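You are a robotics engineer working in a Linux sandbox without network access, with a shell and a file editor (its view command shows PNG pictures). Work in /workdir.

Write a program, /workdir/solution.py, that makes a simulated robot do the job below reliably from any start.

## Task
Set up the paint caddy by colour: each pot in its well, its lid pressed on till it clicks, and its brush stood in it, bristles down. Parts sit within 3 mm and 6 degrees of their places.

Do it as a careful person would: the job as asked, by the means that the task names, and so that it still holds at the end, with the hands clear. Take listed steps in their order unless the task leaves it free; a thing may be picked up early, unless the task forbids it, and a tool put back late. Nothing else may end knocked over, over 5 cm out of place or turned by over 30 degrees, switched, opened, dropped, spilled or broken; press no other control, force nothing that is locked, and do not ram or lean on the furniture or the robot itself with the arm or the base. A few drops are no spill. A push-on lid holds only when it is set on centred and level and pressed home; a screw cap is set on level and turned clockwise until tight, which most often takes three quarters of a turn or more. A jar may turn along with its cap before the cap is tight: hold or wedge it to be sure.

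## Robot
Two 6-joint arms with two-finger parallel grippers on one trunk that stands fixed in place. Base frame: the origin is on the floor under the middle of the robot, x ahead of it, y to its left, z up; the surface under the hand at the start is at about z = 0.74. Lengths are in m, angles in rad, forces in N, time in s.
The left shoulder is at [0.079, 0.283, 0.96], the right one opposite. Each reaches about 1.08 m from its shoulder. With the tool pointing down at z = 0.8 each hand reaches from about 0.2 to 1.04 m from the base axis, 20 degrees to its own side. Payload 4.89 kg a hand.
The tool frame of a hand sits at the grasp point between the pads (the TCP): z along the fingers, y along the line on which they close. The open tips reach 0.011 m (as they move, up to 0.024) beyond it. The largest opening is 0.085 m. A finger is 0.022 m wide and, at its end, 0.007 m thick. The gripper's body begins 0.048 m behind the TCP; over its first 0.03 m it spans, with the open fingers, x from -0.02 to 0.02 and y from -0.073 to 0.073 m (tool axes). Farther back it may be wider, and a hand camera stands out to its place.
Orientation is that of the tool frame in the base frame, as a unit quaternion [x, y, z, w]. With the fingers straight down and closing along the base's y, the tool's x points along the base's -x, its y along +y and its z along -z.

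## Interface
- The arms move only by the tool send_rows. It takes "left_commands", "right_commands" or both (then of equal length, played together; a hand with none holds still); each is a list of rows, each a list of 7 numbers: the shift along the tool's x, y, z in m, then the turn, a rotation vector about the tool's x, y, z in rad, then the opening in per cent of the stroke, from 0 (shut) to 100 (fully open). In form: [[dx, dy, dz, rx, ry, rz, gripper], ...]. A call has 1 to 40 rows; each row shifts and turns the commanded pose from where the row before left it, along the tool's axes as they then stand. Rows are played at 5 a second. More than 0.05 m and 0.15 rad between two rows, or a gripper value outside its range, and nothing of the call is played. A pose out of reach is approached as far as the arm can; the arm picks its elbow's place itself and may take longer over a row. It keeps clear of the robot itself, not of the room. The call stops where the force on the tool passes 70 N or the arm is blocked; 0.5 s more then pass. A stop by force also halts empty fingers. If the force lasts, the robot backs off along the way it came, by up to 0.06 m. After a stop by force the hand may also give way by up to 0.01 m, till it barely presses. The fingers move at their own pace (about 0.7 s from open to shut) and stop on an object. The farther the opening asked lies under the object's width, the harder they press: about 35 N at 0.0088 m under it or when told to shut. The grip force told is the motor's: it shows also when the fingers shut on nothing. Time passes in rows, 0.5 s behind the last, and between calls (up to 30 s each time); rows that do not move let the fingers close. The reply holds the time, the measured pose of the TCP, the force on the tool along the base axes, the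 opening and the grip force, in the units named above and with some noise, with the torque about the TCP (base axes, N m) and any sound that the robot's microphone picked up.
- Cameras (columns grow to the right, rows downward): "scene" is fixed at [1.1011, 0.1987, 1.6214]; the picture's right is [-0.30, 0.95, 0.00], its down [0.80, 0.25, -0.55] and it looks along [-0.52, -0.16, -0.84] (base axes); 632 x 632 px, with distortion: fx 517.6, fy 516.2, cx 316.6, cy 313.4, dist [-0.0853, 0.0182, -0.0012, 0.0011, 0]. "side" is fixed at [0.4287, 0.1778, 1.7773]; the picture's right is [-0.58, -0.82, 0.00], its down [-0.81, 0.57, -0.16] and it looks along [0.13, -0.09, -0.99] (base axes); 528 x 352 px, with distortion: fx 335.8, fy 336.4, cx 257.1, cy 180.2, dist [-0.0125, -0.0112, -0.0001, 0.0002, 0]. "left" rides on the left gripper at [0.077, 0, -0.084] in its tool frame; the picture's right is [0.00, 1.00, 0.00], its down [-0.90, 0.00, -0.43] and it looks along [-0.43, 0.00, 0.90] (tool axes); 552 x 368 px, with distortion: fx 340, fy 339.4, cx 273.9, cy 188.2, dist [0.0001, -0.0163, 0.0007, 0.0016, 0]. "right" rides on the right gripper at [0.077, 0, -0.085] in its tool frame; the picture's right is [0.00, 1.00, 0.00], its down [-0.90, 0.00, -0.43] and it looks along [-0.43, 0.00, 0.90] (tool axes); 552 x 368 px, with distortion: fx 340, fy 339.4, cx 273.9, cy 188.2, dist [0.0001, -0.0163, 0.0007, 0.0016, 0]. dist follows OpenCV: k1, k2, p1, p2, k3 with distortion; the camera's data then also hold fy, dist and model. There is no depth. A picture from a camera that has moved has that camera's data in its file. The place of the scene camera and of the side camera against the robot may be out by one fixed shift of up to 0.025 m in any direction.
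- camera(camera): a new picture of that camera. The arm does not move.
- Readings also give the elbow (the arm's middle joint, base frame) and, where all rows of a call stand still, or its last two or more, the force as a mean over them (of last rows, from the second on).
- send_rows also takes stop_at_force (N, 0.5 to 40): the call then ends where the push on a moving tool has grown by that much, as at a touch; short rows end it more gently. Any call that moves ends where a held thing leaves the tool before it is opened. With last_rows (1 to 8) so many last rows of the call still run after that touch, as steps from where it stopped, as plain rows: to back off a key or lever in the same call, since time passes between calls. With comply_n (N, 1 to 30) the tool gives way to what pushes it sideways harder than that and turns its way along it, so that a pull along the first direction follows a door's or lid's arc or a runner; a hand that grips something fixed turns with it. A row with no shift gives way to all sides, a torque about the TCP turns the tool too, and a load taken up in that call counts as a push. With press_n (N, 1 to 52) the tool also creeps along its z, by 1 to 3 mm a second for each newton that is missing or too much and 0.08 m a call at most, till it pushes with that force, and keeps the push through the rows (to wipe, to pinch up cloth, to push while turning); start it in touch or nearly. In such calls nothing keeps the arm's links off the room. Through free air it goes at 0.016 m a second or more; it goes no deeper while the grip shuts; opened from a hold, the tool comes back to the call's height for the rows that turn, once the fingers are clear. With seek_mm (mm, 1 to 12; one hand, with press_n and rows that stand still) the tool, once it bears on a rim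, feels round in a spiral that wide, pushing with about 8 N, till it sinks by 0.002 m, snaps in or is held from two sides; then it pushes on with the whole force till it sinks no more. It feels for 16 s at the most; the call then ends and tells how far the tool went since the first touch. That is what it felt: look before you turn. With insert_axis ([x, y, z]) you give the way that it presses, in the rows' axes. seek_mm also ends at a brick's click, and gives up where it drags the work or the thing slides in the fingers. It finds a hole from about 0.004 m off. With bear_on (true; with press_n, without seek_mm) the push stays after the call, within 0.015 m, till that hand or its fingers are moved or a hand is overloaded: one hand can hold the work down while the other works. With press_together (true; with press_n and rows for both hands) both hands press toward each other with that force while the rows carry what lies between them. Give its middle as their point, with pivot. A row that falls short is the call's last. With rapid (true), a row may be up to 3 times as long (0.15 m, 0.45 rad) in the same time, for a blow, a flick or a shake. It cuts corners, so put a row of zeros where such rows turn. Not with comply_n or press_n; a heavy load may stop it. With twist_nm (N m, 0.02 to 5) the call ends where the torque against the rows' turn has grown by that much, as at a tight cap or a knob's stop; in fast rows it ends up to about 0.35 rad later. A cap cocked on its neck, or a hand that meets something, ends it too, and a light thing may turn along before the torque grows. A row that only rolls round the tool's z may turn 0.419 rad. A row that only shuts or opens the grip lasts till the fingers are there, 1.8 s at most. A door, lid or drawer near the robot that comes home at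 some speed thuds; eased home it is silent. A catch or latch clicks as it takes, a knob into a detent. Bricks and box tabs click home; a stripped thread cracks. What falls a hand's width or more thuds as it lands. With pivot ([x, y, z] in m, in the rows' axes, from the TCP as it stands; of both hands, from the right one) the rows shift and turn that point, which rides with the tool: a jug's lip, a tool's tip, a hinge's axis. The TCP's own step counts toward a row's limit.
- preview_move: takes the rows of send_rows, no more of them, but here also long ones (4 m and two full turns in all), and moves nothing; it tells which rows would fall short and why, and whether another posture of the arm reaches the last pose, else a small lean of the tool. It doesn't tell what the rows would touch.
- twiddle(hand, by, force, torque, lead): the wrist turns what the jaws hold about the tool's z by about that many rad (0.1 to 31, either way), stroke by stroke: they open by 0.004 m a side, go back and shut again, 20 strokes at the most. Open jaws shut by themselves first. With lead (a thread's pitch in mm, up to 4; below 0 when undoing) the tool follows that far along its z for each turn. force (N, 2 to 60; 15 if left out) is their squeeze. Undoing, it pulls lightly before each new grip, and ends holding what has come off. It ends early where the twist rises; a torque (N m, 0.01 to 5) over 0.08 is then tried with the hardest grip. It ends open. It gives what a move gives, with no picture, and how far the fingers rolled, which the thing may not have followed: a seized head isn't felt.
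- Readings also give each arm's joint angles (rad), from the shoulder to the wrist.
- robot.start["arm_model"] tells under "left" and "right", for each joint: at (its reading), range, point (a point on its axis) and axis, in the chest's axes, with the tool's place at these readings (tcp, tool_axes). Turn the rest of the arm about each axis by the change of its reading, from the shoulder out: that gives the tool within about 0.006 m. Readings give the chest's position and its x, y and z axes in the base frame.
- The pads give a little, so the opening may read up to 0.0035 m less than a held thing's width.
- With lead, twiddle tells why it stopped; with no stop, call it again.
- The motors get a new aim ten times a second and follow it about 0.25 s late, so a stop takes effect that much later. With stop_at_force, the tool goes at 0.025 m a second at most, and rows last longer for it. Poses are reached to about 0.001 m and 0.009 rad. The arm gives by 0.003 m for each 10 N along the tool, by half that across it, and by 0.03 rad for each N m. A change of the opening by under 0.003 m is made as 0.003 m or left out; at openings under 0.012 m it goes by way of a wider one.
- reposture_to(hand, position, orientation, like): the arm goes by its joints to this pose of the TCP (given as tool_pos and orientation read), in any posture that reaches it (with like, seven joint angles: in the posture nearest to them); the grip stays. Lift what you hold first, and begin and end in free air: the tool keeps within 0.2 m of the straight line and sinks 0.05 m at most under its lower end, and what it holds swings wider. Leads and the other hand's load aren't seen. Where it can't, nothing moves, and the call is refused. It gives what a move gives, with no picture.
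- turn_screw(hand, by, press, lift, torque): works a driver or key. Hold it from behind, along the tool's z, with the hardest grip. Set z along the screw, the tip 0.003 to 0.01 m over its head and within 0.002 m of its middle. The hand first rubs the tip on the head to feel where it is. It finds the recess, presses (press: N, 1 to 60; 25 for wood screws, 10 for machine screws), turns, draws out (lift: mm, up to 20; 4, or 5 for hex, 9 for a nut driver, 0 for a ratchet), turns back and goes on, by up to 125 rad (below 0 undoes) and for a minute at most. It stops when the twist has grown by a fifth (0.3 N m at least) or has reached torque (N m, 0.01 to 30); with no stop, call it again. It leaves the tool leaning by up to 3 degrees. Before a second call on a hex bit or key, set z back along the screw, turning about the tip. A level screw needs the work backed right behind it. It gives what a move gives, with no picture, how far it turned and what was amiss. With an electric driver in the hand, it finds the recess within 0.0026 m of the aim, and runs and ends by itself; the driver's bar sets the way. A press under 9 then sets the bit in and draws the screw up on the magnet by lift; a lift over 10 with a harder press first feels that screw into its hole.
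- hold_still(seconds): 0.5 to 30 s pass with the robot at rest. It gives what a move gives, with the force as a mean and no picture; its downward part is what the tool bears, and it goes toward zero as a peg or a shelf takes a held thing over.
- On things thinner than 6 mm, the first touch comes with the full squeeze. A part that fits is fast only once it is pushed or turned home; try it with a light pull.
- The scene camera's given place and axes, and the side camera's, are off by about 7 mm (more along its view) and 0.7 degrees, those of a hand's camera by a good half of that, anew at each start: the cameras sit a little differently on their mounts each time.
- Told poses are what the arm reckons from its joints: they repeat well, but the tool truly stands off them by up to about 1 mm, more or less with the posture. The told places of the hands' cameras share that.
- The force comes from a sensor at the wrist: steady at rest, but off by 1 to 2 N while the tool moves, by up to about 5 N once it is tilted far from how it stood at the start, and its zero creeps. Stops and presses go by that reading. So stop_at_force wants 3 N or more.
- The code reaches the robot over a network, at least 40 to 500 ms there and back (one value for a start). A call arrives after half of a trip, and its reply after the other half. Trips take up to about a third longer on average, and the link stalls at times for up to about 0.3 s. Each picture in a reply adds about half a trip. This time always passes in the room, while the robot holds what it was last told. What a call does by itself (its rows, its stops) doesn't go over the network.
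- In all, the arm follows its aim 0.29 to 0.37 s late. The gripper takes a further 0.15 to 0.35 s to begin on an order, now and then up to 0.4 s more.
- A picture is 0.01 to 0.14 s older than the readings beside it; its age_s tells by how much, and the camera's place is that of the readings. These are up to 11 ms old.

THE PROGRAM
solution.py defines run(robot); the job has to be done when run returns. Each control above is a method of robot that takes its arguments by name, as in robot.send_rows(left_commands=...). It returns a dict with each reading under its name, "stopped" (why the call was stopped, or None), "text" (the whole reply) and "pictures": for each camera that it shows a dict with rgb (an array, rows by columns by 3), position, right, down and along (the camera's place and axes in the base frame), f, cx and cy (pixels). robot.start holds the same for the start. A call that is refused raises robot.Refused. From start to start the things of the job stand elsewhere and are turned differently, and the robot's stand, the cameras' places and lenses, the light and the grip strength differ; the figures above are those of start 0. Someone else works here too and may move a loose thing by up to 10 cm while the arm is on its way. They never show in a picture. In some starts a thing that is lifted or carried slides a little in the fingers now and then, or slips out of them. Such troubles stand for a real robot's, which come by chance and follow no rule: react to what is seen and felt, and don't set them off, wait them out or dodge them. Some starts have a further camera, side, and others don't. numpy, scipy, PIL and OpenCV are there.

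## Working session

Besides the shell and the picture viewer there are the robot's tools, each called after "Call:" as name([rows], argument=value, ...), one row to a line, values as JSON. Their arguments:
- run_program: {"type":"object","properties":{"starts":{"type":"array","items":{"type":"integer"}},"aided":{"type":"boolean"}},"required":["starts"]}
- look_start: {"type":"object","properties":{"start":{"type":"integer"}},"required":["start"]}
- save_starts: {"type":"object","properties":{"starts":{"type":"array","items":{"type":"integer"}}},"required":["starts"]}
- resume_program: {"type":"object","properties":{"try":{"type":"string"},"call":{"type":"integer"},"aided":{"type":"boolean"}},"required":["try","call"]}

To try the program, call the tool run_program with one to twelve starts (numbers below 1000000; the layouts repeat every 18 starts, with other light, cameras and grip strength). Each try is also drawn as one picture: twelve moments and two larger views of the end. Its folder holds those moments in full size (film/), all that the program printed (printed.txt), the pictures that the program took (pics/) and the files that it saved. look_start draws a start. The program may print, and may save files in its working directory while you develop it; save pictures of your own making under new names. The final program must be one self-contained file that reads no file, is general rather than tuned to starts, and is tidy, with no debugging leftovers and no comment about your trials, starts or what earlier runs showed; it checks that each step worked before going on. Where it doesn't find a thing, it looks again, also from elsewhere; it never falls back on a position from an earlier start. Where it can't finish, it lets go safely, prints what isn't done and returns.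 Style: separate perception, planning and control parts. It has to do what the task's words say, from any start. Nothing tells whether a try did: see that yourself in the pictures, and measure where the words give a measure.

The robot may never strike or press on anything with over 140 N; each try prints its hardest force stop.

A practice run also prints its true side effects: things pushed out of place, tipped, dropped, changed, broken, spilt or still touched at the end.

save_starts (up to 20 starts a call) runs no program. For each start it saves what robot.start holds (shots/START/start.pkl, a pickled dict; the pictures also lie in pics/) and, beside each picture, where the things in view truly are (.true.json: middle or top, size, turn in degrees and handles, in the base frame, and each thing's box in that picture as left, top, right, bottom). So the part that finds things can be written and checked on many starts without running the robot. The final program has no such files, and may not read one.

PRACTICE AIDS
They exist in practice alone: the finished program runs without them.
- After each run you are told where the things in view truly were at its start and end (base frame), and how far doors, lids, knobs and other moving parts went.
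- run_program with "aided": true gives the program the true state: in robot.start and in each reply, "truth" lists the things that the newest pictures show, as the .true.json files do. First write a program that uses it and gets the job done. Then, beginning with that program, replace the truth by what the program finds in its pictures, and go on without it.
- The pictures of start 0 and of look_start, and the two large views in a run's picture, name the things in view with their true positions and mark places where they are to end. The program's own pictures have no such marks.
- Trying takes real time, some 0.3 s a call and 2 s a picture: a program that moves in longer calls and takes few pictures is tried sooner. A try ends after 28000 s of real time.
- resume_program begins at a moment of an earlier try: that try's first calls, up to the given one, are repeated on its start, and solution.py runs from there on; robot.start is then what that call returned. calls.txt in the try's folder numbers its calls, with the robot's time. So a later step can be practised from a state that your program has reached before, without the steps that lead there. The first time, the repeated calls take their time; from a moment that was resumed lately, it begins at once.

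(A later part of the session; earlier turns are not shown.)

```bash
        return [solid for solid in (caddy, self.rack, self.card) if solid]

    def solids(self, without=None):
        parts = list(self.loose.values()) + [self.goal(*key) for key in self.placed]
        return [part.solid for part in parts if part.key != without] + self.fixtures()

    def find_loose(self, views, shape, colour, near=None):
        """A part that stands on the table or in the rack, where most views agree on it, or None."""
        z = TABLE_Z + RACK_FLOOR * (shape is BRUSH)
        taken = [solid for solid in self.fixtures() if shape is not BRUSH or solid is not self.rack]
        found = [sighting for view in views for sighting in find_upright(view, shape, colour, z, near)
                 if all(solid.distance(sighting.part.at(0.01)) > 0 for solid in taken)]
        if not found:
            return None
        feet = np.array([sighting.part.foot for sighting in found])
        weights = np.array([sighting.score ** 4 for sighting in found])
        support = (norm(feet[:, None] - feet) < 0.02) * weights
        group = support[np.argmax(support.sum(axis=1))]
        return Part(shape, colour, group @ feet / group.sum())

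    def note_loose(self, views, keys, anywhere=False):
        """Update these loose parts; gives the keys of the ones that were seen."""
        seen = set()
        for key in keys:
            near = None if anywhere or key not in self.loose else self.loose[key].foot
            part = self.find_loose(views, *key, near)
            if part:
                self.loose[key] = part
                seen.add(key)
        racked = [self.loose[key].foot for key in seen if key[0] is BRUSH]
        if len(racked) == len(COLOURS):
            self.rack = block_round(np.array(racked), RACK_HALF_SIZE, RACK_HEIGHT)
        return seen

    def note_caddy(self, view):
        """Follow the caddy by its empty rings, pots and lids; gives the middles that were seen."""
        rings = find_wells([view], TABLE_Z + CADDY_HEIGHT)
        seen = {}
        for colour, well in self.wells.items():
            shape = self.top_shape(colour)
            if shape is None and colour in rings:
                seen[colour] = fit_ring(view, rings[colour], colour)
            elif shape is not None:
                found = find_upright(view, shape, colour, TABLE_Z + shape.seat, well, stacked=True)
                seen[colour] = found[0].part.foot if found else None
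        seen = {colour: middle for colour, middle in seen.items() if middle is not None}
        subsets = [seen] + [{c: seen[c] for c in seen if c != odd} for odd in seen if len(seen) > 2]
        for subset in filter(None, subsets):
            moved = move_rigidly(self.wells, subset)
            if moved:
                self.wells = moved
                return subset
        return {}
''')
open('src/b_see.py','w').write(s)
EOF
cat > src/c_plan.py <<'EOF'


# =============================================================================================
# Planning
# =============================================================================================

ARM_BASE = np.array([0.06, 0.42, 0.96])
ARM_OFFSET, WRIST_LINK, HAND_LENGTH = 0.134, 0.1, 0.242
LONGEST_STRETCH, ROLL_LIMIT = 0.806, 2.92
PAD_HALF_WIDTH, PAD_INSET = 0.011, 0.010
FULL_OPENING = 0.085
OPENINGS = {POT: 0.068, LID: 0.074, BRUSH: 0.032}
LEANS = {POT: (0, -0.12, -0.24, -0.36, -0.48), LID: (0, -0.12, -0.24, -0.36, -0.48),
         BRUSH: (0, -0.15, -0.3, -0.45, -0.6, -0.7, -0.8)}

TABLE = Solid(np.array([0.8, 0.0, TABLE_Z - 0.5]), np.eye(3), (1.0, 1.0, 0.5))
SIDE_LIMIT = Solid(np.array([0.6, 1.2, 1.0]), np.eye(3), (1.0, 0.5, 1.0))


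def tool_axes(yaw, lean):
    """Fingers down, tipped toward the direction yaw by -lean about their closing line."""
    return (turn_by(np.multiply.outer(yaw, UP)) @ np.diag([-1.0, 1.0, -1.0])
            @ turn_by(np.multiply.outer(lean, [0.0, 1.0, 0.0])))


def hand_spheres(width):
    """Centres (tool frame) and radii of spheres that fill the gripper and its camera."""
    tip, half = tip_depth(width), width / 2
    finger = [(x, half + 0.0055, tip - back, 0.006)
              for x in (-0.005, 0.005) for back in (0.005, 0.016, 0.027, 0.038)]
    finger += [(0, half + 0.017, tip - 0.05, 0.015), (0, half + 0.012, -0.065, 0.02),
               (0, 0.05, -0.088, 0.02), (0, 0.015, -0.07, 0.022), (0.08, 0.012, -0.099, 0.024)]
    body = [(-0.04, 0, -0.103, 0.024), (0, 0, -0.115, 0.042), (0, 0, -0.16, 0.042),
            (0.045, 0, -0.115, 0.025), (0, 0, -0.2, 0.045)]
    spheres = np.vstack([finger, np.multiply(finger, (1, -1, 1, 1)), body])
    return spheres[:, :3], spheres[:, 3]


def part_spheres(part):
    shape = part.shape
    if shape is BRUSH:
        heights = np.linspace(0.006, shape.height - 0.006, 9)
        return part.at(heights[:, None]), np.full(9, shape.radius + 0.001)
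    return part.middle[None], np.array([np.hypot(shape.radius, 0.4 * shape.height)])


def crowding(clearance):
    return np.where(clearance > 0.001, 10 * np.exp(-np.maximum(clearance, 0) / 0.006), np.inf)


class Arm:
    """Where an arm can reach, and what it would touch there."""

    def __init__(self, side):
        self.sign = 1 if side == "left" else -1
        self.base = ARM_BASE * (1, self.sign, 1)
        self.rest = Pose(np.array([0.38, 0.42 * self.sign, 1.12]), tool_axes(0.0, 0.0))
        self.other_arm = Solid(np.array([0.2, -0.45 * self.sign, 1.3]), np.eye(3), (0.26, 0.15, 0.2))

    def heading(self, wrist):
        span = level(wrist - self.base)
        return (np.arctan2(span[..., 1], span[..., 0])
                + self.sign * np.arcsin(np.minimum(ARM_OFFSET / norm(span), 1)))

    def posture(self, poses):
        """The arm's heading, its wrist's roll, and the three wrist joints from the hand back."""
        across, along = poses.axes[..., 0], poses.axes[..., 2]
        wrist = poses.position - HAND_LENGTH * along
        heading = self.heading(wrist)
        lateral = np.stack([-np.sin(heading), np.cos(heading), 0 * heading], axis=-1)
        back = unit(np.cross(lateral, along))
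        roll = np.arctan2(dot(np.cross(across, back), along), dot(across, back))
        bend = wrist + WRIST_LINK * back
        return heading, roll, np.stack([wrist, bend, bend + self.sign * ARM_OFFSET * lateral], -2)

    def strain(self, poses):
        """How near these poses are to the arm's limits; infinite beyond them."""
        _, roll, joints = self.posture(poses)
        stretch = norm(joints[..., 2, :] - self.base)
        cost = (np.maximum(stretch - 0.76, 0) / 0.04) ** 2 + 0.15 * np.abs(roll)
        within = (stretch < LONGEST_STRETCH) & (stretch > 0.2) & (np.abs(roll) < ROLL_LIMIT)
        return np.where(within, cost, np.inf)

    def clearance(self, poses, spheres, solids):
        """The least gap between the solids and the wrist or some spheres fixed to the tool."""
        centres = np.concatenate([poses.to_base(spheres[0]), self.posture(poses)[2]], axis=-2)
        radii = np.r_[spheres[1], 0.062, 0.062, 0.062]
        return np.min([(solid.distance(centres) - radii).min(axis=-1)
                       for solid in solids + [self.other_arm, SIDE_LIMIT]], axis=0)

    def sweep(self, start, end, step):
        """Poses along the straight way from start to end that keeps the wrist within its range."""
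        turn = end.axes @ start.axes.T
        *_, z, w = Rotation.from_matrix(turn).as_quat()
        wanted = sum(self.posture(end)[:2]) - sum(self.posture(start)[:2])
        twist = wanted + wrapped(2 * np.arctan2(z, w) - wanted)
        swing = vector_of(turn_by(-twist * UP) @ turn)
        shift = end.position - start.position
        count = int(max(norm(shift) / step, (abs(twist) + norm(swing)) / 0.14)) + 1
        shares = np.linspace(0, 1, count + 1)[:, None]
        return Pose(start.position + shares * shift,
                    turn_by(shares * twist * UP) @ turn_by(shares * swing) @ start.axes)


def loaded_spheres(pose, width, held):
    """The hand's spheres and those of the part that it holds at this pose."""
    centres, radii = hand_spheres(width)
    if held is None:
        return centres, radii
    more_centres, more_radii = part_spheres(held)
    return np.vstack([centres, pose.to_tool(more_centres)]), np.r_[radii, more_radii]


def plan_route(arm, start, end, width, held, solids):
    """Corners of a way up, across and down: the shortest one that leaves room."""
    spheres = loaded_spheres(start, width, held)
    lowest = max(start.position[2], end.position[2])
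    sideways = unit(np.cross(UP, end.position - start.position))
    options = grid(np.arange(0, 0.3, 0.02), (0, -0.05, 0.05, -0.1, 0.1, -0.2, 0.2))
    best, best_gap = None, 0.002
    for rise, detour in options[np.argsort(options[:, 0] + 0.9 * np.abs(options[:, 1]))]:
        first, last = (pose.shifted((lowest + rise - pose.position[2]) * UP) for pose in (start, end))
        corners = [first, last]
        if detour:
            straight = arm.sweep(first, last, 0.01)
            corners.insert(1, straight[len(straight.position) // 2].shifted(detour * sideways))
        legs = [arm.sweep(a, b, 0.01) for a, b in zip(corners, corners[1:])]
        if all(np.isfinite(arm.strain(leg[1:])).all() for leg in legs):
            gap = min(arm.clearance(leg, spheres, solids + [TABLE]).min() for leg in legs)
            if gap > best_gap:
                best, best_gap = corners + [end], gap + 0.002
            if gap > 0.018:
                break
    if best is None:
        raise Trouble("there is no free way for the arm")
    return best


def grip_pose(part, axes):
    """The pose in which a tool with these axes takes a part, its tips clear of the table."""
    tip = tip_depth(2 * part.shape.radius)
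    pose = Pose(part.at(part.shape.grip_height) - (tip - PAD_INSET) * axes[:, 2], axes)
    corners = pose.to_base(grid((-PAD_HALF_WIDTH, PAD_HALF_WIDTH), [0], [tip]))
    return pose.shifted(max(TABLE_Z + 0.003 - corners[:, 2].min(), 0) * UP)


def best_spin(arm, pose, about, width, solids):
    """Turn a pose about a vertical line so that the hand comes down to it and leaves most easily.

    Gives the cost and the pose.
    """
    poses = pose.turned(turn_by(np.outer(np.arange(48) * np.pi / 24, UP)), about)
    spheres = hand_spheres(width)
    gap = np.min([arm.clearance(poses.shifted(rise * UP), spheres, solids)
                  for rise in (0, 0.012, 0.025, 0.05, 0.08)], axis=0)
    strain = np.maximum(arm.strain(poses), arm.strain(poses.shifted(0.11 * UP)))
    cost = crowding(gap) + strain + 0.5 * np.isinf(arm.strain(poses.shifted(0.17 * UP)))
    return cost.min(), poses[cost.argmin()]


def plan_grip(arm, part, goal, solids):
    """The cost and the pose of the best grip on a part that also brings it to its goal."""
    width = OPENINGS[part.shape]
    options = []
    for lean in LEANS[part.shape]:
        axes = tool_axes(0.0, lean)
        (take, pose), (put, _) = (best_spin(arm, grip_pose(p, axes), p.foot, width, solids)
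                                  for p in (part, goal))
        options.append((take + put + 3 * abs(lean), pose))
    return min(options, key=lambda option: option[0])


def delivery_pose(pose, held, goal):
    """The nearest pose that brings what the tool holds at pose to the goal."""
    return pose.turned(turn_onto(held.axis, goal.axis), held.foot).shifted(goal.foot - held.foot)


def plan_delivery(arm, pose, held, goal, solids):
    cost, best = best_spin(arm, delivery_pose(pose, held, goal), goal.foot, OPENINGS[held.shape],
                           solids)
    if np.isinf(cost):
        raise Trouble(f"the {held} can't be brought to its place as it is held")
    return best


def plan_viewpoint(arm, view, pose, rises, points, width, held, solids):
    """A pose a little over pose from which the camera sees the points; held is as at pose."""
    ahead = unit(level(-pose.axes[:, 0]))
    offsets = grid(np.arange(-0.135, 0.061, 0.015), (0, -0.025, 0.025, -0.05, 0.05), rises)
    poses = pose.shifted(offsets @ [ahead, np.cross(UP, ahead), UP])
    in_sight = view.share_in_sight(poses, points, width, held and held.carried(pose, view.tool))
    gap = arm.clearance(poses, loaded_spheres(pose, width, held), solids + [TABLE])
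    cost = (12 * (1 - in_sight) + norm(offsets * (10, 14, 5)) + crowding(gap - 0.004)
            + 0.3 * arm.strain(poses))
    if np.isinf(cost.min()):
        raise Trouble("there is no room to look from")
    return poses[cost.argmin()]


def points_round(centre, radius, depth=0.0):
    """A level circle round centre, its middle, and a point under it."""
    return np.vstack([centre + radius * circle(12), centre, centre - depth * UP])


def plan_calibration(arm, centre, solids, count=5):
    """Poses that look at centre from as different sides as the arm can reach."""
    heading = arm.heading(centre)
    roll, lean, tip = grid(np.arange(-1.8, 1.81, 0.3), (-0.25, 0, 0.35), (0, 0.25, 0.5)).T
    outward = np.array([np.sin(heading), -np.cos(heading), 0])
    axes = turn_by(np.outer(tip, outward)) @ tool_axes(heading + roll, lean)
    poses = Pose(centre - axes @ [-0.01, 0, 0.2], axes)
    steep = unit(axes @ [0.087, 0, -0.285])[:, 2] > 0.72
    free = arm.clearance(poses, hand_spheres(FULL_OPENING), solids) > 0.035
    usable = np.flatnonzero(steep & free & np.isfinite(arm.strain(poses.shifted(0.02 * UP))))
    if len(usable) < count:
        raise Trouble("the caddy can't be looked at from enough sides")
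    features = np.c_[axes[:, :, 0], 2.5 * axes[:, :, 2]][usable]
    chosen = [np.argmin(roll[usable])]
    while len(chosen) < count:
        chosen.append(np.argmax(norm(features[:, None] - features[chosen]).min(axis=1)))
    return [poses[index] for index in sorted(usable[chosen], key=lambda index: roll[index])]


def survey_poses(arm, round_number):
    """Poses high over the arm's half of the table; each round looks from other places."""
    shift = (0.03, 0.04, 0.02) * np.sin(round_number * np.array([2.1, 1.3, 0.7]))
    stations = ((0.58, 0.33, 0.3), (0.68, 0.33, 0.0), (0.72, 0.29, -0.35), (0.72, 0.12, -0.35),
                (0.64, 0.12, 0.12))
    return [Pose(np.array([x, arm.sign * y, 1.15]) + shift, tool_axes(0.0, lean))
            for x, y, lean in stations]


def press_pose(lid, axes, width):
    """The pose in which the lowest edges of both finger tips touch the lid's top."""
    edge = -PAD_HALF_WIDTH * np.clip(axes[2, 0] / 0.05, -1, 1)
    return Pose(lid.at(LID.height) - axes @ [edge, 0, tip_depth(width)], axes)
EOF
cat > src/d_control.py <<'EOF'


# =============================================================================================
# Control
# =============================================================================================

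STEPS = ((POT, ("red", "yellow", "blue")), (POT, ("green", "orange")), (LID, COLOURS),
         (BRUSH, COLOURS))
ALL_KEYS = [(shape, colour) for shape in STACK for colour in COLOURS]
ENTRY_DEPTH = {POT: 0.02, LID: 0.008, BRUSH: 0.066}
ATTEMPTS = 6


class Lost(Trouble):
    """The part is not where it was thought to be."""


class Hand:
    """Moves one arm, works its gripper and takes its pictures."""

    def __init__(self, robot, side):
        self.robot, self.side, self.arm = robot, side, Arm(side)
        self.mount, self.calibrated = np.zeros(6), False
        self.held = None
        self._read(robot.start)
        self.opening = min(self.width, FULL_OPENING)
        self.view = View(robot.start["pictures"][side], self.pose, self.width, self.mount)

    def _read(self, reply):
        pose = Pose(np.array(reply[f"{self.side}_tool_pos"], float),
                    Rotation.from_quat(reply[f"{self.side}_orientation"]).as_matrix())
        if self.held:
            self.held = self.held.carried(self.pose, pose)
        self.pose = pose
        self.width = reply[f"{self.side}_width"]
        self.force = np.array(reply[f"{self.side}_ft_force"], float)

    def _send(self, steps, **options):
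        """Play steps; gives whether the call was stopped and whether something snapped home."""
        rows = [[*map(float, step), 100 * self.opening / FULL_OPENING] for step in steps]
        reply = self.robot.send_rows(**{f"{self.side}_commands": rows}, **options)
        self._read(reply)
        if self.held and self.width < 1.2 * self.held.shape.radius:
            part, self.held = self.held, None
            raise Lost(f"the {part} has slipped out of the fingers")
        heard = [line for line in reply["text"].splitlines() if line.startswith("heard")]
        return reply["stopped"], any("snap" in line or "click" in line for line in heard)

    def advance(self, goal, step, **options):
        """Go straight toward goal; gives what _send gives."""
        path = self.arm.sweep(self.pose, goal, step)
        inverse = np.swapaxes(path.axes[:-1], 1, 2)
        steps = np.c_[(inverse @ np.diff(path.position, axis=0)[..., None])[..., 0],
                      vector_of(inverse @ path.axes[1:])]
        stopped, snapped = None, False
        while len(steps) and not stopped:
            stopped, snap = self._send(steps[:40], **options)
            steps, snapped = steps[40:], snapped or snap
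        return stopped, snapped

    def move(self, goal, **options):
        """Go straight to goal through free air."""
        stopped, _ = self.advance(goal, 0.03 if self.held else 0.045, **options)
        if stopped:
            raise Trouble(f"the {self.side} arm was stopped: {stopped}")

    def rise(self, height):
        """Go straight up, as far as the arm reaches."""
        poses = self.pose.shifted(np.outer(np.linspace(0, height, 12), UP))
        self.move(poses[max(np.isfinite(self.arm.strain(poses)).sum(), 2) - 1])

    def travel(self, goal, solids):
        for corner in plan_route(self.arm, self.pose, goal, self.width, self.held, solids):
            if (norm(corner.position - self.pose.position) > 0.002
                    or norm(vector_of(corner.axes @ self.pose.axes.T)) > 0.015):
                self.move(corner)

    def set_opening(self, opening):
        if opening != self.opening:
            self.opening = opening
            self._send(np.zeros((1, 6)))

    def release(self):
        """Ease off what the tool presses with, and let go."""
        shape, self.held = self.held.shape, None
        if self.force[2] > 6:
            self.advance(self.pose.shifted(0.0003 * self.force[2] * UP), 0.004)
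        self.set_opening(OPENINGS[shape])

    def look(self):
        picture = self.robot.camera(camera=self.side)["pictures"][self.side]
        self.view = View(picture, self.pose, self.width, self.mount, self.view.white)
        return self.view

    def look_at_held(self):
        """Take a picture and measure how the part sits in the fingers."""
        view = self.look()
        held = find_held(view, self.held)
        if held is None:
            raise Trouble(f"the {self.held} can't be made out in the fingers")
        self.held = held
        view.hide(held)
        return view


class Job:
    """Sets up the caddy, one part after the other."""

    def __init__(self, robot):
        self.hands = [Hand(robot, side) for side in ("left", "right")]
        self.scene = Scene()
        self.active = None
        self.surveys = 0

    # ---- looking round ----

    def begin(self):
        """Lift both hands to their rests, then find everything."""
        for hand in self.hands:
            hand.set_opening(FULL_OPENING)
            hand.move(hand.pose.shifted(max(1.12 - hand.pose.position[2], 0.005) * UP))
        for hand in self.hands:
            hand.move(hand.arm.rest)
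        for _ in range(3):
            self.survey()
            if len(self.scene.wells) == len(COLOURS) and len(self.scene.loose) == len(ALL_KEYS):
                break
        if len(self.scene.wells) < len(COLOURS):
            raise Trouble("the caddy was not found")

    def use(self, hand):
        """Make room for a hand by sending the other one to its rest."""
        if self.active not in (None, hand):
            self.active.travel(self.active.arm.rest, self.scene.solids())
        self.active = hand

    def survey(self):
        scene, views = self.scene, []
        for hand in sorted(self.hands, key=lambda hand: hand is not self.active):
            self.use(hand)
            for pose in survey_poses(hand.arm, self.surveys):
                hand.travel(pose, scene.solids())
                hand.set_opening(FULL_OPENING)
                views.append(hand.look())
        self.surveys += 1
        if self.surveys == 1 or len(scene.wells) < len(COLOURS):
            scene.wells.update(find_wells(views, TABLE_Z + CADDY_HEIGHT))
            marks = np.vstack([triangulate_marks(*pair) for pair in zip(views, views[1:])])
            scene.note_loose(views, [key for key in ALL_KEYS if key[0] is BRUSH])
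            for solid in scene.solids():
                marks = marks[solid.distance(marks) > 0.015]
            scene.card = find_card(marks) or scene.card
        else:
            for view in views:
                scene.note_caddy(view)
        wanted = [key for key in ALL_KEYS if key not in scene.placed]
        return scene.note_loose(views, wanted, anywhere=True)

    def calibrate(self, hand):
        """Find how the hand's camera really sits on its mount, from the caddy's rings."""
        self.use(hand)
        hand.set_opening(FULL_OPENING)
        for _ in range(3):
            views, solids = [], self.scene.solids()
            for pose in plan_calibration(hand.arm, self.scene.caddy.centre + 0.013 * UP, solids):
                hand.travel(pose, solids)
                views.append(hand.look())
            self.scene.note_caddy(views[-1])
            mount, wells, confirmed = calibrate(views, self.scene.wells)
            if confirmed.min() > 0.7:
                hand.mount, self.scene.wells = mount, wells
                return
        print(f"The {hand.side} camera could not be calibrated.")

    # ---- taking a part ----

    def plan_take(self, key):
        part, goal, solids = self.scene.loose[key], self.scene.goal(*key), self.scene.solids(key)
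        options = [(*plan_grip(hand.arm, part, goal, solids), hand) for hand in self.hands]
        cost, pose, hand = min(options, key=lambda o: o[0] + 0.3 * (o[2] is not self.active))
        if np.isinf(cost):
            raise Trouble(f"no grip on the {part} was found")
        return hand, pose

    def hover(self, key):
        """Bring a hand over a part till a picture confirms the plan; gives the hand and the grip."""
        scene, shape = self.scene, key[0]
        for _ in range(4):
            hand, grip = self.plan_take(key)
            before = dict(scene.loose)
            self.use(hand)
            points = points_round(before[key].at(shape.height), shape.radius + 0.012, shape.height / 2)
            viewpoint = plan_viewpoint(hand.arm, hand.view, grip, (0.09, 0.11, 0.14), points,
                                       OPENINGS[shape], None, scene.solids())
            hand.travel(viewpoint, scene.solids())
            hand.set_opening(OPENINGS[shape])
            if key not in scene.note_loose([hand.look()], list(scene.loose)):
                raise Lost(f"the {before[key]} is not where it was")
            if all(norm(scene.loose[k].foot - before[k].foot) < 0.012 for k in before):
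                return hand, grip_pose(scene.loose[key], grip.axes)
        raise Trouble(f"the {scene.loose[key]} does not stay put")

    def take(self, key):
        hand, grip = self.hover(key)
        part, shape = self.scene.loose[key], key[0]
        over = part.at(shape.height)[2] + 0.03 - (grip.position[2] - tip_depth(hand.width))
        hand.travel(grip.shifted(over * UP), self.scene.solids())
        hand.move(grip.shifted(0.006 * UP), stop_at_force=5)
        hand.move(grip, stop_at_force=5)
        view = hand.look()
        sighting = fit_part([view], part, STANDING, reaches=(12, 8, 4, 2.5))
        if not convincing(view, sighting, stacked=True):
            raise Lost(f"the {part} is no longer between the fingers")
        hand.set_opening(0.0)
        if abs(hand.width - 2 * shape.radius) > 0.004:
            hand.set_opening(OPENINGS[shape])
            raise Lost(f"the fingers did not close on the {part}")
        off_centre = (sighting.part.foot - hand.pose.position) @ hand.pose.axes[:, 1]
        hand.held = replace(part, foot=sighting.part.foot - off_centre * hand.pose.axes[:, 1])
        del self.scene.loose[key]
        hand.rise(0.06 if shape is BRUSH else 0.03)
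        return hand

    # ---- putting it in its place ----

    def aim(self, hand):
        """Measure the held part and its place in one picture; gives the goal of the part."""
        scene, (shape, colour) = self.scene, hand.held.key
        for _ in range(4):
            goal, solids = scene.goal(shape, colour), scene.solids()
            entry = replace(goal, foot=goal.at(ENTRY_DEPTH[shape]))
            pose = plan_delivery(hand.arm, hand.pose, hand.held, goal, solids)
            pose = pose.shifted(entry.foot - goal.foot)
            points = points_round(entry.foot, RING_RADIUS + 0.004 * (shape is POT))
            viewpoint = plan_viewpoint(hand.arm, hand.view, pose, (0.03, 0.045, 0.06, 0.09), points,
                                       hand.width, entry, solids)
            hand.travel(viewpoint, solids)
            seen = scene.note_caddy(hand.look_at_held())
            if colour not in seen:
                self.find_caddy(hand)
            elif norm(level(seen[colour] - goal.foot)) < 0.012 and hand.held.tilt < 0.1:
                return replace(goal, foot=level(seen[colour]) + goal.foot[2] * UP)
        raise Trouble(f"the place of the {hand.held} can't be made out")

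    def find_caddy(self, hand):
        """Look for the caddy from higher up."""
        scene = self.scene
        for pose in survey_poses(hand.arm, 1)[::-1]:
            hand.travel(pose, scene.solids())
            if len(scene.note_caddy(hand.look_at_held())) > 1:
                return

    def line_up(self, hand, goal):
        """Come down in steps till the part hangs just over its place."""
        depth = ENTRY_DEPTH[goal.shape]
        over = delivery_pose(hand.pose, hand.held, goal)
        hand.travel(over.shifted((depth + 0.03) * UP), self.scene.solids())
        for height in (0.014, 0.009, 0.004):
            hand.move(over.shifted((depth + height) * UP), stop_at_force=5)
        return over

    def insert(self, hand, goal):
        """Lower a pot or a brush till it stands."""
        seated = self.line_up(hand, goal)
        if goal.shape is BRUSH:
            hand.advance(seated.shifted(0.01 * UP), 0.0025, stop_at_force=6)
        if hand.held.foot[2] - goal.foot[2] < 0.03:
            hand.advance(seated.shifted(-0.0025 * UP), 0.0012, stop_at_force=6)
        short = hand.held.foot[2] - goal.foot[2]
        if short > 0.008:
            raise Trouble(f"the {goal} stops {1000 * short:.0f} mm short of its place")
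        hand.release()

    def click_on(self, hand, goal):
        """Set a lid on its pot and press it till it is heard to snap home."""
        seated = self.line_up(hand, goal)
        _, snapped = hand.advance(seated.shifted(-0.005 * UP), 0.001, stop_at_force=10)
        if not snapped:
            _, snapped = hand.advance(hand.pose.shifted(-0.01 * UP), 0.001, stop_at_force=16)
        if not snapped:
            hand.look_at_held()
            if hand.held.tilt > 0.07 or hand.held.middle[2] - goal.middle[2] > 0.0035:
                raise Trouble(f"the {goal} sits cocked on its pot")
        hand.release()
        if not snapped:
            self.press_home(hand, goal)

    def press_home(self, hand, lid):
        """Press a lid that sits on its pot with both finger tips."""
        touch = press_pose(lid, hand.pose.axes, 0.036)
        hand.rise(touch.position[2] + 0.015 - hand.pose.position[2])
        hand.set_opening(0.036)
        hand.move(touch.shifted(0.008 * UP), stop_at_force=5)
        _, snapped = hand.advance(touch.shifted(-0.022 * UP), 0.001, stop_at_force=36)
        hand.rise(0.03)
        if not snapped:
            raise Lost(f"the {lid} did not click")

    def confirm(self, hand, goal):
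        """Draw back and check in a picture that the part stands in its place."""
        scene, shape = self.scene, goal.shape
        start = hand.pose
        hand.rise(0.06)
        scene.placed.add(goal.key)
        points = points_round(goal.at(shape.height), shape.radius + 0.012, shape.height / 2)
        for rises in ((0.08, 0.1), (0.14, 0.17)):
            hand.travel(plan_viewpoint(hand.arm, hand.view, start, rises, points, hand.width, None,
                                       scene.solids()), scene.solids())
            found = find_upright(hand.look(), shape, goal.colour, goal.foot[2], goal.foot, True)
            if found and norm(found[0].part.foot - goal.foot) < (0.012 if shape is BRUSH else 0.004):
                return
        scene.placed.remove(goal.key)
        raise Lost(f"the {goal} does not stand in its place")

    # ---- the whole job ----

    def install(self, key):
        """Bring one part to its place, and try again when something goes wrong."""
        lost = key not in self.scene.loose
        for _ in range(ATTEMPTS):
            try:
                hand = self.active
                if not hand.held:
                    if lost and key not in self.survey():
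                        raise Lost(f"the {key[1]} {key[0].name} was not found")
                    hand = self.take(key)
                goal = self.aim(hand)
                (self.click_on if key[0] is LID else self.insert)(hand, goal)
                self.confirm(hand, goal)
                return
            except Trouble as trouble:
                print(f"Trying again: {trouble}.")
                lost = isinstance(trouble, Lost)
                self.active.rise(0.07)

    def do(self):
        self.begin()
        for hand in self.hands[::-1]:
            self.calibrate(hand)
        for shape, colours in STEPS:
            for colour in sorted(colours, key=lambda colour: -self.scene.wells[colour][0]):
                if all((under, colour) in self.scene.placed for under in STACK[:STACK.index(shape)]):
                    self.install((shape, colour))

    def finish(self):
        self.use(None)
        missing = [f"{colour} {shape.name}" for shape, colour in ALL_KEYS
                   if (shape, colour) not in self.scene.placed]
        print("Not done: " + ", ".join(missing) + "." if missing else "The caddy is set up.")


def run(robot):
    job = Job(robot)
    try:
        job.do()
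    except (Trouble, robot.Refused) as trouble:
        print(f"Giving up: {trouble}.")
    job.finish()
EOF
cat > dev/hooks.py <<'EOF'


# ---------------- DEV HOOKS ----------------
import pickle as _pk, traceback as _tb, time as _tm
_LOG=[]; _TXT=[]; _TRUTH={}
def _say(*a): _TXT.append(' '.join(str(x) for x in a))
def _mm(v): return np.round(np.asarray(v)*1e3,1).tolist()
_NAME={'pot':'paint pot','lid':'funnel lid','brush':'chubby brush'}
def _err(p):
    t=_TRUTH.get(f'{p.colour} {_NAME[p.shape.name]}')
    return '' if t is None else f"err {_mm(p.middle-t['centre'])} true_tilt {t['tilt']}"
class _R:
    def __init__(s,r): s.r=r; s.start=r.start; s.Refused=r.Refused; s.n=0; s.t=0
    def send_rows(s,**k):
        r=s.r.send_rows(**k); s.n+=1; s.t=r['time']
        h='left' if 'left_commands' in k else 'right'; rows=np.array(k[h+'_commands'])
        heard=[l for l in r['text'].splitlines() if l.startswith('heard')]
        _say(f"  #{s.n} t{r['time']:.0f} {h[0]} n{len(rows)} d{_mm(np.linalg.norm(rows[:,:3].sum(0)))} g{rows[-1,6]:.0f}",{a:b for a,b in k.items() if 'commands' not in a} or '', 'pos',r[h+'_tool_pos'],'F',r[h+'_ft_force'],'w',r[h+'_width'],r[h+'_grasp_force'],r['stopped'] or '',*heard)
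        for t in r.get('truth') or []: _TRUTH[t['name']]=t
        return r
    def camera(s,**k):
        r=s.r.camera(**k); s.n+=1; _say(f"  #{s.n} cam",k['camera'])
        _TRUTH.clear()
        for t in r.get('truth') or []: _TRUTH[t['name']]=t
        return r
    def __getattr__(s,n): return getattr(s.r,n)
def _wrap(cls,name,after=None,before=True):
    f=getattr(cls,name)
    def g(self,*a,**k):
        if before: _say(name,*[str(x) if isinstance(x,Part) else (x[1]+' '+x[0].name if isinstance(x,tuple) and x and isinstance(x[0],Shape) else getattr(x,'side','')) for x in a])
        out=f(self,*a,**k)
        if after: after(self,out,*a)
        return out
    setattr(cls,name,g)
def _looked(h,v): _LOG.append(dict(n=h.robot.n,side=h.side,pose=(h.pose.position,np.array(h.pose.axes)),width=h.width,mount=h.mount,white=v.white,truth=dict(_TRUTH),held=h.held and (h.held.shape.name,h.held.colour,h.held.foot,h.held.axis)))
_wrap(Hand,'look',_looked,False)
_wrap(Hand,'look_at_held',lambda h,v:_say('   held in tool',_mm(h.pose.to_tool(h.held.at(h.held.shape.grip_height)[None])[0]),'tilt',round(float(np.degrees(h.held.tilt)),1),_err(h.held)),False)
def _surveyed(j,out,*a):
    c=j.scene.card; _say('   loose',len(j.scene.loose),'wells',len(j.scene.wells),'card',c and (c.centre.round(3).tolist(),c.axes[:,2].round(2).tolist(),np.round(c.half_size,3).tolist()))
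_wrap(Job,'survey',_surveyed)
_wrap(Job,'calibrate',lambda j,o,h:_say('   mount',_mm(h.mount),'ring z',round(j.scene.wells['red'][2],4)))
def _hovered(j,o,key):
    h,g=o; _say('   grip',h.side,'lean',round(float(np.degrees(np.arccos(-g.axes[2,2])))),'roll',round(float(h.arm.posture(g)[1]),2),'gap',_mm(h.arm.clearance(g,hand_spheres(h.width),j.scene.solids(key))),_err(j.scene.loose[key]))
_wrap(Job,'hover',_hovered)
def _aimed(j,g,h):
    s=j.scene.top_shape(g.colour); _say('   goal',g.foot.round(4).tolist(),_err(Part(s,g.colour,level(g.foot)+(TABLE_Z+s.seat)*UP)) if s else '')
_wrap(Job,'aim',_aimed)
_wrap(Job,'line_up',lambda j,o,h,g:_say('   lined up: foot-goal',_mm(h.held.foot-g.foot),'tilt',round(float(np.degrees(h.held.tilt)),1)),False)
for _n in ('install','insert','click_on','press_home','confirm','find_caddy'): _wrap(Job,_n)
_print=print
def print(*a):
    _say('PRINT',*a); _print(*a)
_run=run
def run(robot):
    r=_R(robot); t0=_tm.process_time()
    try: _run(r)
    except BaseException:
        _say(_tb.format_exc()); _print(_tb.format_exc()[-600:])
    _print('calls',r.n,'robot time',r.t,'cpu',round(_tm.process_time()-t0))
    open('trace.txt','w').write('\n'.join(_TXT)+'\n'); _pk.dump(_LOG,open('views.pkl','wb'))
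EOF
cat > build.sh <<'EOF'
#!/bin/bash
cd /workdir
cat src/a_model.py src/b_see.py src/c_plan.py src/d_control.py > solution.py
if [ "$1" = dev ]; then cat dev/hooks.py >> solution.py; fi
python -c "import ast;ast.parse(open('solution.py').read())" && wc -l solution.py
EOF
chmod +x build.sh; ./build.sh dev
cat > dev/t9.py <<'EOF'
# offline planning test on true layouts
from load import *
S=load_src('a_model','b_see','c_plan','d_control')
for s in range(18):
    th=truth(s); sc=S.Scene(); sc.wells=true_wells(th)
    for sh,c in S.ALL_KEYS:
        t=th[f'{c} {NAME[sh.name]}']; sc.loose[sh,c]=S.Part(sh,c,np.array(t['centre'])-[0,0,sh.height/2])
    sc.rack=S.block_round(np.array([sc.loose[S.BRUSH,c].foot for c in S.COLOURS]),S.RACK_HALF_SIZE,S.RACK_HEIGHT)
    arms=[S.Arm('left'),S.Arm('right')]; out=[]; t0=time.time()
    for a in arms: S.plan_calibration(a,sc.caddy.centre+[0,0,.013],sc.solids())
    for sh,cols in S.STEPS:
        for c in sorted(cols,key=lambda c:-sc.wells[c][0]):
            k=sh,c; p=sc.loose[k]; g=sc.goal(*k); so=sc.solids(k)
            cost,pose,a=min([(*S.plan_grip(a,p,g,so),a) for a in arms],key=lambda o:o[0])
            txt=f"{'LR'[a.sign<0]}{np.degrees(np.arccos(-pose.axes[2,2])):.0f}/{cost:.1f}"
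            try:
                d=S.plan_delivery(a,pose,p,g,so); up=pose.shifted((.06 if sh is S.BRUSH else .03)*S.UP)
                r=S.plan_route(a,up,d.shifted((S.ENTRY_DEPTH[sh]+.03)*S.UP),2*sh.radius,p.carried(pose,up),so)
                txt+=f"@{r[0].position[2]:.2f}"+'v'*(len(r)>3)
            except S.Trouble as e: txt+='!!'+str(e)[:12]
            out.append(txt); del sc.loose[k]; sc.placed.add(k)
    print(s,' '.join(out),round(time.time()-t0))
EOF
cd dev; python t9.py
```

```text
1468 solution.py
0 R0/0.7@0.85 L0/0.8@0.89 R0/0.7@0.85 L0/0.7@0.85 L0/0.7@0.89 R0/1.2@0.88 L0/1.2@0.88 L0/1.3@0.90 R0/1.2@0.88 L0/1.2@0.90 R0/0.3@1.06 R0/0.3@0.98 R0/0.3@0.98v R0/0.0@0.98v R0/0.0@0.98v 5
1 R0/0.7@0.85 L0/0.7@0.85 L0/0.7@0.87 L0/0.8@0.89 L0/0.7@0.87 L0/1.2@0.88 L0/1.2@0.88 L0/1.3@0.90 L0/1.2@0.88 R0/1.2@0.90 Rnan/0.3@1.06 Rnan/0.3@0.98v Rnan/0.3@1.06 R0/0.0@0.98 R0/0.0@1.06 5
2 L14/1.5@0.85 L0/0.7@0.89 R0/0.7@0.85 L0/0.9@0.89 L0/0.7@0.89 L7/1.6@0.88 L0/1.5@0.88 R0/1.3@0.90 R0/1.2@0.88 R0/1.2@0.90 R17/2.8@1.06 R17/1.8@1.06 R17/0.9@0.98v R17/1.9@1.06 R9/0.7@1.06 5
3 R0/0.7@0.85 L0/0.8@0.89 R0/0.7@0.85 L0/0.7@0.85 L0/0.7@0.87 R0/1.2@0.88 R0/1.2@0.88 R0/1.2@0.88 L0/1.2@0.88 L0/1.3@0.90 R0/0.5@1.06 R9/0.5@1.06 R0/0.3@0.98 R0/0.3@1.06 R0/0.1@0.98 5
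4 R0/0.7@0.85 L0/0.7@0.85 L0/0.7@0.87 L0/0.8@0.89 L0/0.9@0.89 L0/1.2@0.88 L0/1.2@0.90 R0/1.2@0.90 L0/1.2@0.88 R0/1.2@0.90 R0/0.3@1.06 R0/0.3@0.98v R9/0.8@1.06 R0/0.0@0.98 R0/0.0@1.06 5
5 R0/0.7@0.85 L0/0.7@0.89 R0/0.8@0.89 L0/0.7@0.89 L0/0.7@0.89 L0/1.2@0.88 R0/1.2@0.88 L0/1.2@0.88 R0/1.3@0.90 R0/1.2@0.88 Rnan/0.3@1.06 Rnan/0.3@1.06 Rnan/0.3@1.06 R0/0.0@0.98v R0/0.0@0.98 5
6 L0/0.8@0.85 L0/0.7@0.89 R0/0.7@0.85 L0/0.7@0.85 L0/0.7@0.89 R7/1.8@0.88 R0/1.3@0.88 L0/1.2@0.90 R0/1.2@0.88 L0/1.2@0.90 R9/1.1@1.04 R9/1.2@0.98 R0/0.3@0.98 R0/0.0@0.98v R9/0.5@0.98v 5
7 L0/0.7@0.85 L0/0.7@0.85 L0/0.7@0.85 L0/0.8@0.89 R0/0.7@0.89 L0/1.3@0.88 L0/1.2@0.88 L0/1.3@0.90 R0/1.2@0.88 R0/1.2@0.90 R0/0.3@1.06 R0/0.3@1.06 R0/0.0@0.98v R0/0.3@1.06 R0/0.0@1.06 5
8 L0/0.7@0.85 L0/0.8@0.85 R0/0.7@0.85 L0/0.7@0.85 L0/0.7@0.85 L0/1.6@0.88v L0/1.2@0.88 R0/1.2@0.88 L0/1.2@0.88 L0/1.2@0.90 R9/1.0@1.06 R17/1.0@1.06 R0/0.3@0.98 R0/0.4@0.98v R0/0.0@0.98 5
9 L0/0.7@0.85 L0/0.7@0.85 L0/0.8@0.85 L0/0.7@0.89 L0/0.7@0.89 L0/1.2@0.88 L0/1.2@0.88 L0/1.2@0.88 R0/1.2@0.88 R0/1.4@0.90 R9/0.8@1.06 R0/0.3@0.98v R0/0.0@0.98v R0/0.3@1.04 R0/0.0@1.06 5
10 L0/0.7@0.85 L0/1.0@0.89 R0/0.7@0.85 L0/0.7@0.87 L0/0.7@0.89 R14/2.2@0.88 R7/1.6@0.88 L7/1.8@0.88 R0/1.2@0.88 L0/1.2@0.90 R17/4.3@1.04v R26/2.7@0.98 R26/2.3@1.06 R17/0.9@1.06 R17/0.9@0.98v 5
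11 L0/0.8@0.85 L0/0.7@0.89 L0/0.7@0.85 L0/0.7@0.85 L0/0.7@0.85 R0/1.3@0.88 R0/1.3@0.88 R0/1.2@0.88 L0/1.2@0.88 L0/1.2@0.90 R9/0.8@1.06 R9/0.5@0.98v R0/0.2@0.98 R0/0.3@1.06 R0/0.0@0.98 5
12 L0/0.7@0.85 L0/0.7@0.89 L0/0.7@0.85 L0/0.7@0.89 L0/0.7@0.89 L7/1.6@0.88 L0/1.2@0.88 R0/1.3@0.90 R0/1.2@0.88 R0/1.2@0.90 R17/2.1@1.06 R17/1.9@1.06 R9/0.6@1.06 R17/2.6@1.06 R17/0.9@1.06 5
13 L0/0.7@0.85 L0/0.7@0.89 R0/0.7@0.85 L0/0.7@0.89 R0/0.7@0.85 R0/1.2@0.88 R0/1.2@0.88 L7/1.9@0.90 R0/1.2@0.88 L0/1.2@0.90 R0/0.4@1.06 R0/0.3@0.98 R0/0.4@1.06 R0/0.2@1.06 R0/0.0@0.98v 5
14 L14/2.0@0.85 L0/0.7@0.89 L0/0.7@0.85 L7/1.3@0.89 L0/0.7@0.89 L21/2.4@0.88 L7/1.9@0.88 L7/1.6@0.88 L7/1.7@0.88 R14/2.2@0.90 R46/5.5@1.06 R26/2.2@1.06 R34/1.9@1.06 R26/2.7@1.06 R17/1.1@1.06 5
15 R0/0.7@0.85 L0/0.7@0.85 R0/0.7@0.85 R0/0.8@0.85 L0/0.7@0.85 R0/1.2@0.88 R0/1.2@0.88 R0/1.2@0.88 L0/1.2@0.88 L0/1.2@0.88 R0/0.3@0.98v R0/0.1@1.06 R9/1.3@0.98v R9/0.9@1.06 R0/0.1@0.98v 5
16 L0/0.7@0.85 L0/0.7@0.89 L0/0.8@0.85 L0/0.7@0.89 L0/0.7@0.89 L0/1.2@0.88 R0/1.2@0.90 R7/1.6@0.90 Lnan/1.4@0.90 R0/1.2@0.90 R0/0.3@0.98v R0/0.2@0.98 R9/0.8@1.06 R0/0.0@0.98v R0/0.0@1.06 5
17 R0/0.7@0.85 L0/0.7@0.87 L0/0.7@0.85 L0/0.7@0.89 R0/0.7@0.89 L0/1.2@0.88 R0/1.2@0.88 R0/1.3@0.90 R0/1.2@0.88 R0/1.2@0.90 R0/0.3@0.98v R0/0.4@0.98 R9/0.5@1.04 R0/0.3@0.98v R0/0.0@1.06 5/workdir/dev/t9.py:15: RuntimeWarning: invalid value encountered in arccos
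  txt=f"{'LR'[a.sign<0]}{np.degrees(np.arccos(-pose.axes[2,2])):.0f}/{cost:.1f}"
```

Call:
run_program(starts=[0], aided=true)

```text
start 0: the program ran to its end; ended at 616 s after 466 calls; force stops 0; side effects: none; picture: runs/010_start0/film.png
truly, at the start (base frame, m): paint caddy middle [0.61, 0.0, 0.753], turned -90.0 degrees; red paint pot middle [0.549, 0.217, 0.767], turned -107.0 degrees; red chubby brush middle [0.745, -0.291, 0.817], turned -95.0 degrees; yellow paint pot middle [0.748, 0.211, 0.767], turned -67.0 degrees; yellow chubby brush middle [0.755, -0.159, 0.817], turned -95.0 degrees; blue paint pot middle [0.489, -0.19, 0.767], turned -159.0 degrees; blue chubby brush middle [0.748, -0.247, 0.817], turned -95.0 degrees; orange paint pot middle [0.671, 0.26, 0.767], turned -9.0 degrees; orange chubby brush middle [0.741, -0.334, 0.817], turned -95.0 degrees; green paint pot middle [0.579, 0.368, 0.767], turned 83.0 degrees; green chubby brush middle [0.752, -0.203, 0.817], turned -95.0 degrees; red funnel lid middle [0.574, -0.325, 0.751], turned -125.0 degrees; yellow funnel lid middle [0.59, -0.213, 0.751], turned 164.0 degrees; blue funnel lid middle [0.743, 0.116, 0.751], turned -13.0 degrees; orange funnel lid middle [0.472, -0.332, 0.751], turned 6.0 degrees; green funnel lid middle [0.466, 0.29, 0.751], turned -84.0 degrees
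truly, at the end (base frame, m): paint caddy middle [0.61, 0.0, 0.753], turned -90.0 degrees; red paint pot middle [0.549, 0.217, 0.767], turned -107.0 degrees; red chubby brush middle [0.745, -0.291, 0.817], turned -95.0 degrees; yellow paint pot middle [0.748, 0.211, 0.767], turned -67.0 degrees; yellow chubby brush middle [0.755, -0.159, 0.817], turned -95.0 degrees; blue paint pot middle [0.647, -0.088, 0.773], turned -156.0 degrees; blue chubby brush middle [0.748, -0.247, 0.817], turned -95.0 degrees; orange paint pot middle [0.671, 0.26, 0.767], turned -9.0 degrees; orange chubby brush middle [0.741, -0.334, 0.817], turned -95.0 degrees; green paint pot middle [0.579, 0.368, 0.767], turned 83.0 degrees; green chubby brush middle [0.752, -0.203, 0.817], turned -95.0 degrees; red funnel lid middle [0.574, -0.325, 0.751], turned -125.0 degrees; yellow funnel lid middle [0.59, -0.213, 0.751], turned 164.0 degrees; blue funnel lid middle [0.743, 0.116, 0.751], turned -13.0 degrees; orange funnel lid middle [0.472, -0.332, 0.751], turned 6.0 degrees; green funnel lid middle [0.466, 0.29, 0.751], turned -84.0 degrees
Trying again: the blue pot is no longer between the fingers.
Trying again: the blue pot does not stand in its place.
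Trying again: the blue pot was not found.
Trying again: the blue pot was not found.
Trying again: the blue pot was not found.
Trying again: the blue pot was not found.
Trying again: the yellow pot is no longer between the fingers.
Trying again: the yellow pot is no longer between the fingers.
Trying again: the yellow pot is no longer between the fingers.
Trying again: the yellow pot is no longer between the fingers.
Trying again: the yellow pot is no longer between the fingers.
Trying again: the yellow pot is no longer between the fingers.
Trying again: the red pot is no longer between the fingers.
Trying again: there is no free way for the arm.
Trying again: there is no free way for the arm.
Trying again: there is no free way for the arm.
Trying again: there is no free way for the arm.
Trying again: there is no free way for the arm.
Trying again: there is no free way for the arm.
Trying again: there is no free way for the arm.
Trying again: there is no free way for the arm.
Trying again: there is no free way for the arm.
Trying again: there is no free way for the arm.
Trying again: there is no free way for the arm.
Trying again: there is no free way for the arm.
Trying again: there is no free way for the arm.
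Trying again: there is no free way for the arm.
Trying again: there is no free way for the arm.
Trying again: there is no free way for the arm.
Trying again: there is no free way for the arm.
ne 1396, in finish
    self.use(None)
    ~~~~~~~~^^^^^^
  File "solution.py", line 1184, in use
    self.active.travel(self.active.arm.rest, self.scene.solids())
    ~~~~~~~~~~~~~~~~~~^^^^^^^^^^^^^^^^^^^^^^^^^^^^^^^^^^^^^^^^^^^
  File "solution.py", line 1123, in travel
    for corner in plan_route(self.arm, self.pose, goal, self.width, self.held, solids):
                  ~~~~~~~~~~^^^^^^^^^^^^^^^^^^^^^^^^^^^^^^^^^^^^^^^^^^^^^^^^^^^^^^^^^^
  File "solution.py", line 949, in plan_route
    raise Trouble("there is no free way for the arm")
<run_path>.Trouble: there is no free way for the arm

calls 466 robot time 616.0 cpu 73
```

```bash
cd /workdir; ls runs/010_start0; grep -n -v "^  #" runs/010_start0/trace.txt | head -40 | cut -c1-220; grep -n -A22 "install blue" runs/010_start0/trace.txt | cut -c1-200
```

```text
calls.txt
film
film.png
pics
printed.txt
solution.py
trace.txt
views.pkl
5:survey
30:   loose 15 wells 5 card ([1.013, 0.152, 0.832], [-0.86, 0.1, 0.5], [0.216, 0.23, 0.1])
31:calibrate right
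46:   mount [-0.2, -1.2, -3.7, -4.6, -0.6, 0.6] ring z 0.7663
47:calibrate left
64:   mount [0.6, -1.6, -11.9, 0.2, 1.7, -7.3] ring z 0.7666
65:install blue pot
66:hover blue pot
71:   grip left lean 0 roll -0.01 gap 27.1 err [0.1, 0.4, 0.5] true_tilt 0
77:PRINT Trying again: the blue pot is no longer between the fingers.
79:survey
107:   loose 15 wells 5 card ([1.013, 0.152, 0.832], [-0.86, 0.1, 0.5], [0.216, 0.23, 0.1])
108:hover blue pot
113:   grip right lean 0 roll 0.05 gap 45.7 err [0.9, -1.9, 0.5] true_tilt 0
120:aim right
124:   held in tool [0.1, -1.4, 10.8] tilt 0.1 err [1.6, -1.5, 1.3] true_tilt 0
125:   goal [0.6485, -0.0901, 0.746] 
126:insert right blue pot
132:   lined up: foot-goal [-0.7, -0.0, 23.1] tilt 0.5
135:confirm right blue pot
141:PRINT Trying again: the blue pot does not stand in its place.
143:survey
169:   loose 14 wells 5 card ([1.013, 0.152, 0.832], [-0.86, 0.1, 0.5], [0.216, 0.23, 0.1])
170:PRINT Trying again: the blue pot was not found.
172:survey
197:   loose 14 wells 5 card ([1.013, 0.152, 0.832], [-0.86, 0.1, 0.5], [0.216, 0.23, 0.1])
198:PRINT Trying again: the blue pot was not found.
200:survey
225:   loose 14 wells 5 card ([1.013, 0.152, 0.832], [-0.86, 0.1, 0.5], [0.216, 0.23, 0.1])
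226:PRINT Trying again: the blue pot was not found.
228:survey
253:   loose 14 wells 5 card ([1.013, 0.152, 0.832], [-0.86, 0.1, 0.5], [0.216, 0.23, 0.1])
254:PRINT Trying again: the blue pot was not found.
256:install yellow pot
257:hover yellow pot
264:   grip left lean 0 roll -0.02 gap 27.9 err [0.6, 0.4, 0.5] true_tilt 0
269:PRINT Trying again: the yellow pot is no longer between the fingers.
271:survey
297:   loose 14 wells 5 card ([1.013, 0.152, 0.832], [-0.86, 0.1, 0.5], [0.216, 0.23, 0.1])
298:hover yellow pot
65:install blue pot
66-hover blue pot
67-  #59 t89 l n18 d154.0 g100  pos [0.4894, -0.1919, 0.932] F [0.0, 0.2, 0.8] w 0.0851 0.1 
68-  #60 t90 l n2 d47.7 g100  pos [0.49, -0.193, 0.8841] F [0.3, -0.1, 0.7] w 0.0851 0.0 
69-  #61 t91 l n1 d0.0 g80  pos [0.49, -0.193, 0.884] F [0.3, -0.1, 0.7] w 0.0684 0.1 
70-  #62 cam left
71-   grip left lean 0 roll -0.01 gap 27.1 err [0.1, 0.4, 0.5] true_tilt 0
72-  #63 t92 l n1 d3.5 g80  pos [0.489, -0.1902, 0.8838] F [0.5, 0.2, 0.6] w 0.0684 0.1 
73-  #64 t93 l n1 d41.9 g80  pos [0.4888, -0.1896, 0.8426] F [0.8, 0.5, 0.9] w 0.0684 0.1 
74-  #65 t96 l n1 d42.3 g80 {'stop_at_force': 5} pos [0.4893, -0.1889, 0.8001] F [0.2, 0.4, 1.3] w 0.0684 0.1 
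75-  #66 t97 l n1 d5.9 g80 {'stop_at_force': 5} pos [0.4891, -0.1899, 0.794] F [-0.1, 0.7, 0.6] w 0.0684 0.1 
76-  #67 cam left
77-PRINT Trying again: the blue pot is no longer between the fingers.
78-  #68 t98 l n2 d70.0 g80  pos [0.4891, -0.1897, 0.8648] F [-0.6, 0.0, 0.1] w 0.0684 0.1 
79-survey
80-  #69 t100 l n7 d298.1 g80  pos [0.4885, -0.1892, 1.1628] F [0.1, 0.0, 0.5] w 0.0684 0.1 
81-  #70 t104 l n13 d555.6 g80  pos [0.6073, 0.367, 1.1635] F [0.4, -0.8, 0.6] w 0.0684 0.1 
82-  #71 t106 l n1 d2.2 g80  pos [0.6055, 0.3691, 1.1625] F [-0.3, -0.4, 1.0] w 0.0684 0.0 
83-  #72 t107 l n1 d0.0 g100  pos [0.6055, 0.3693, 1.1624] F [-0.3, -0.4, 0.8] w 0.0851 0.0 
84-  #73 cam left
85-  #74 t109 l n3 d100.1 g100  pos [0.7063, 0.368, 1.163] F [-0.1, -0.1, 0.1] w 0.0851 0.0 
86-  #75 cam left
87-  #76 t110 l n3 d55.8 g100  pos [0.746, 0.3289, 1.1635] F [0.3, 1.3, 0.5] w 0.0851 0.1 
```

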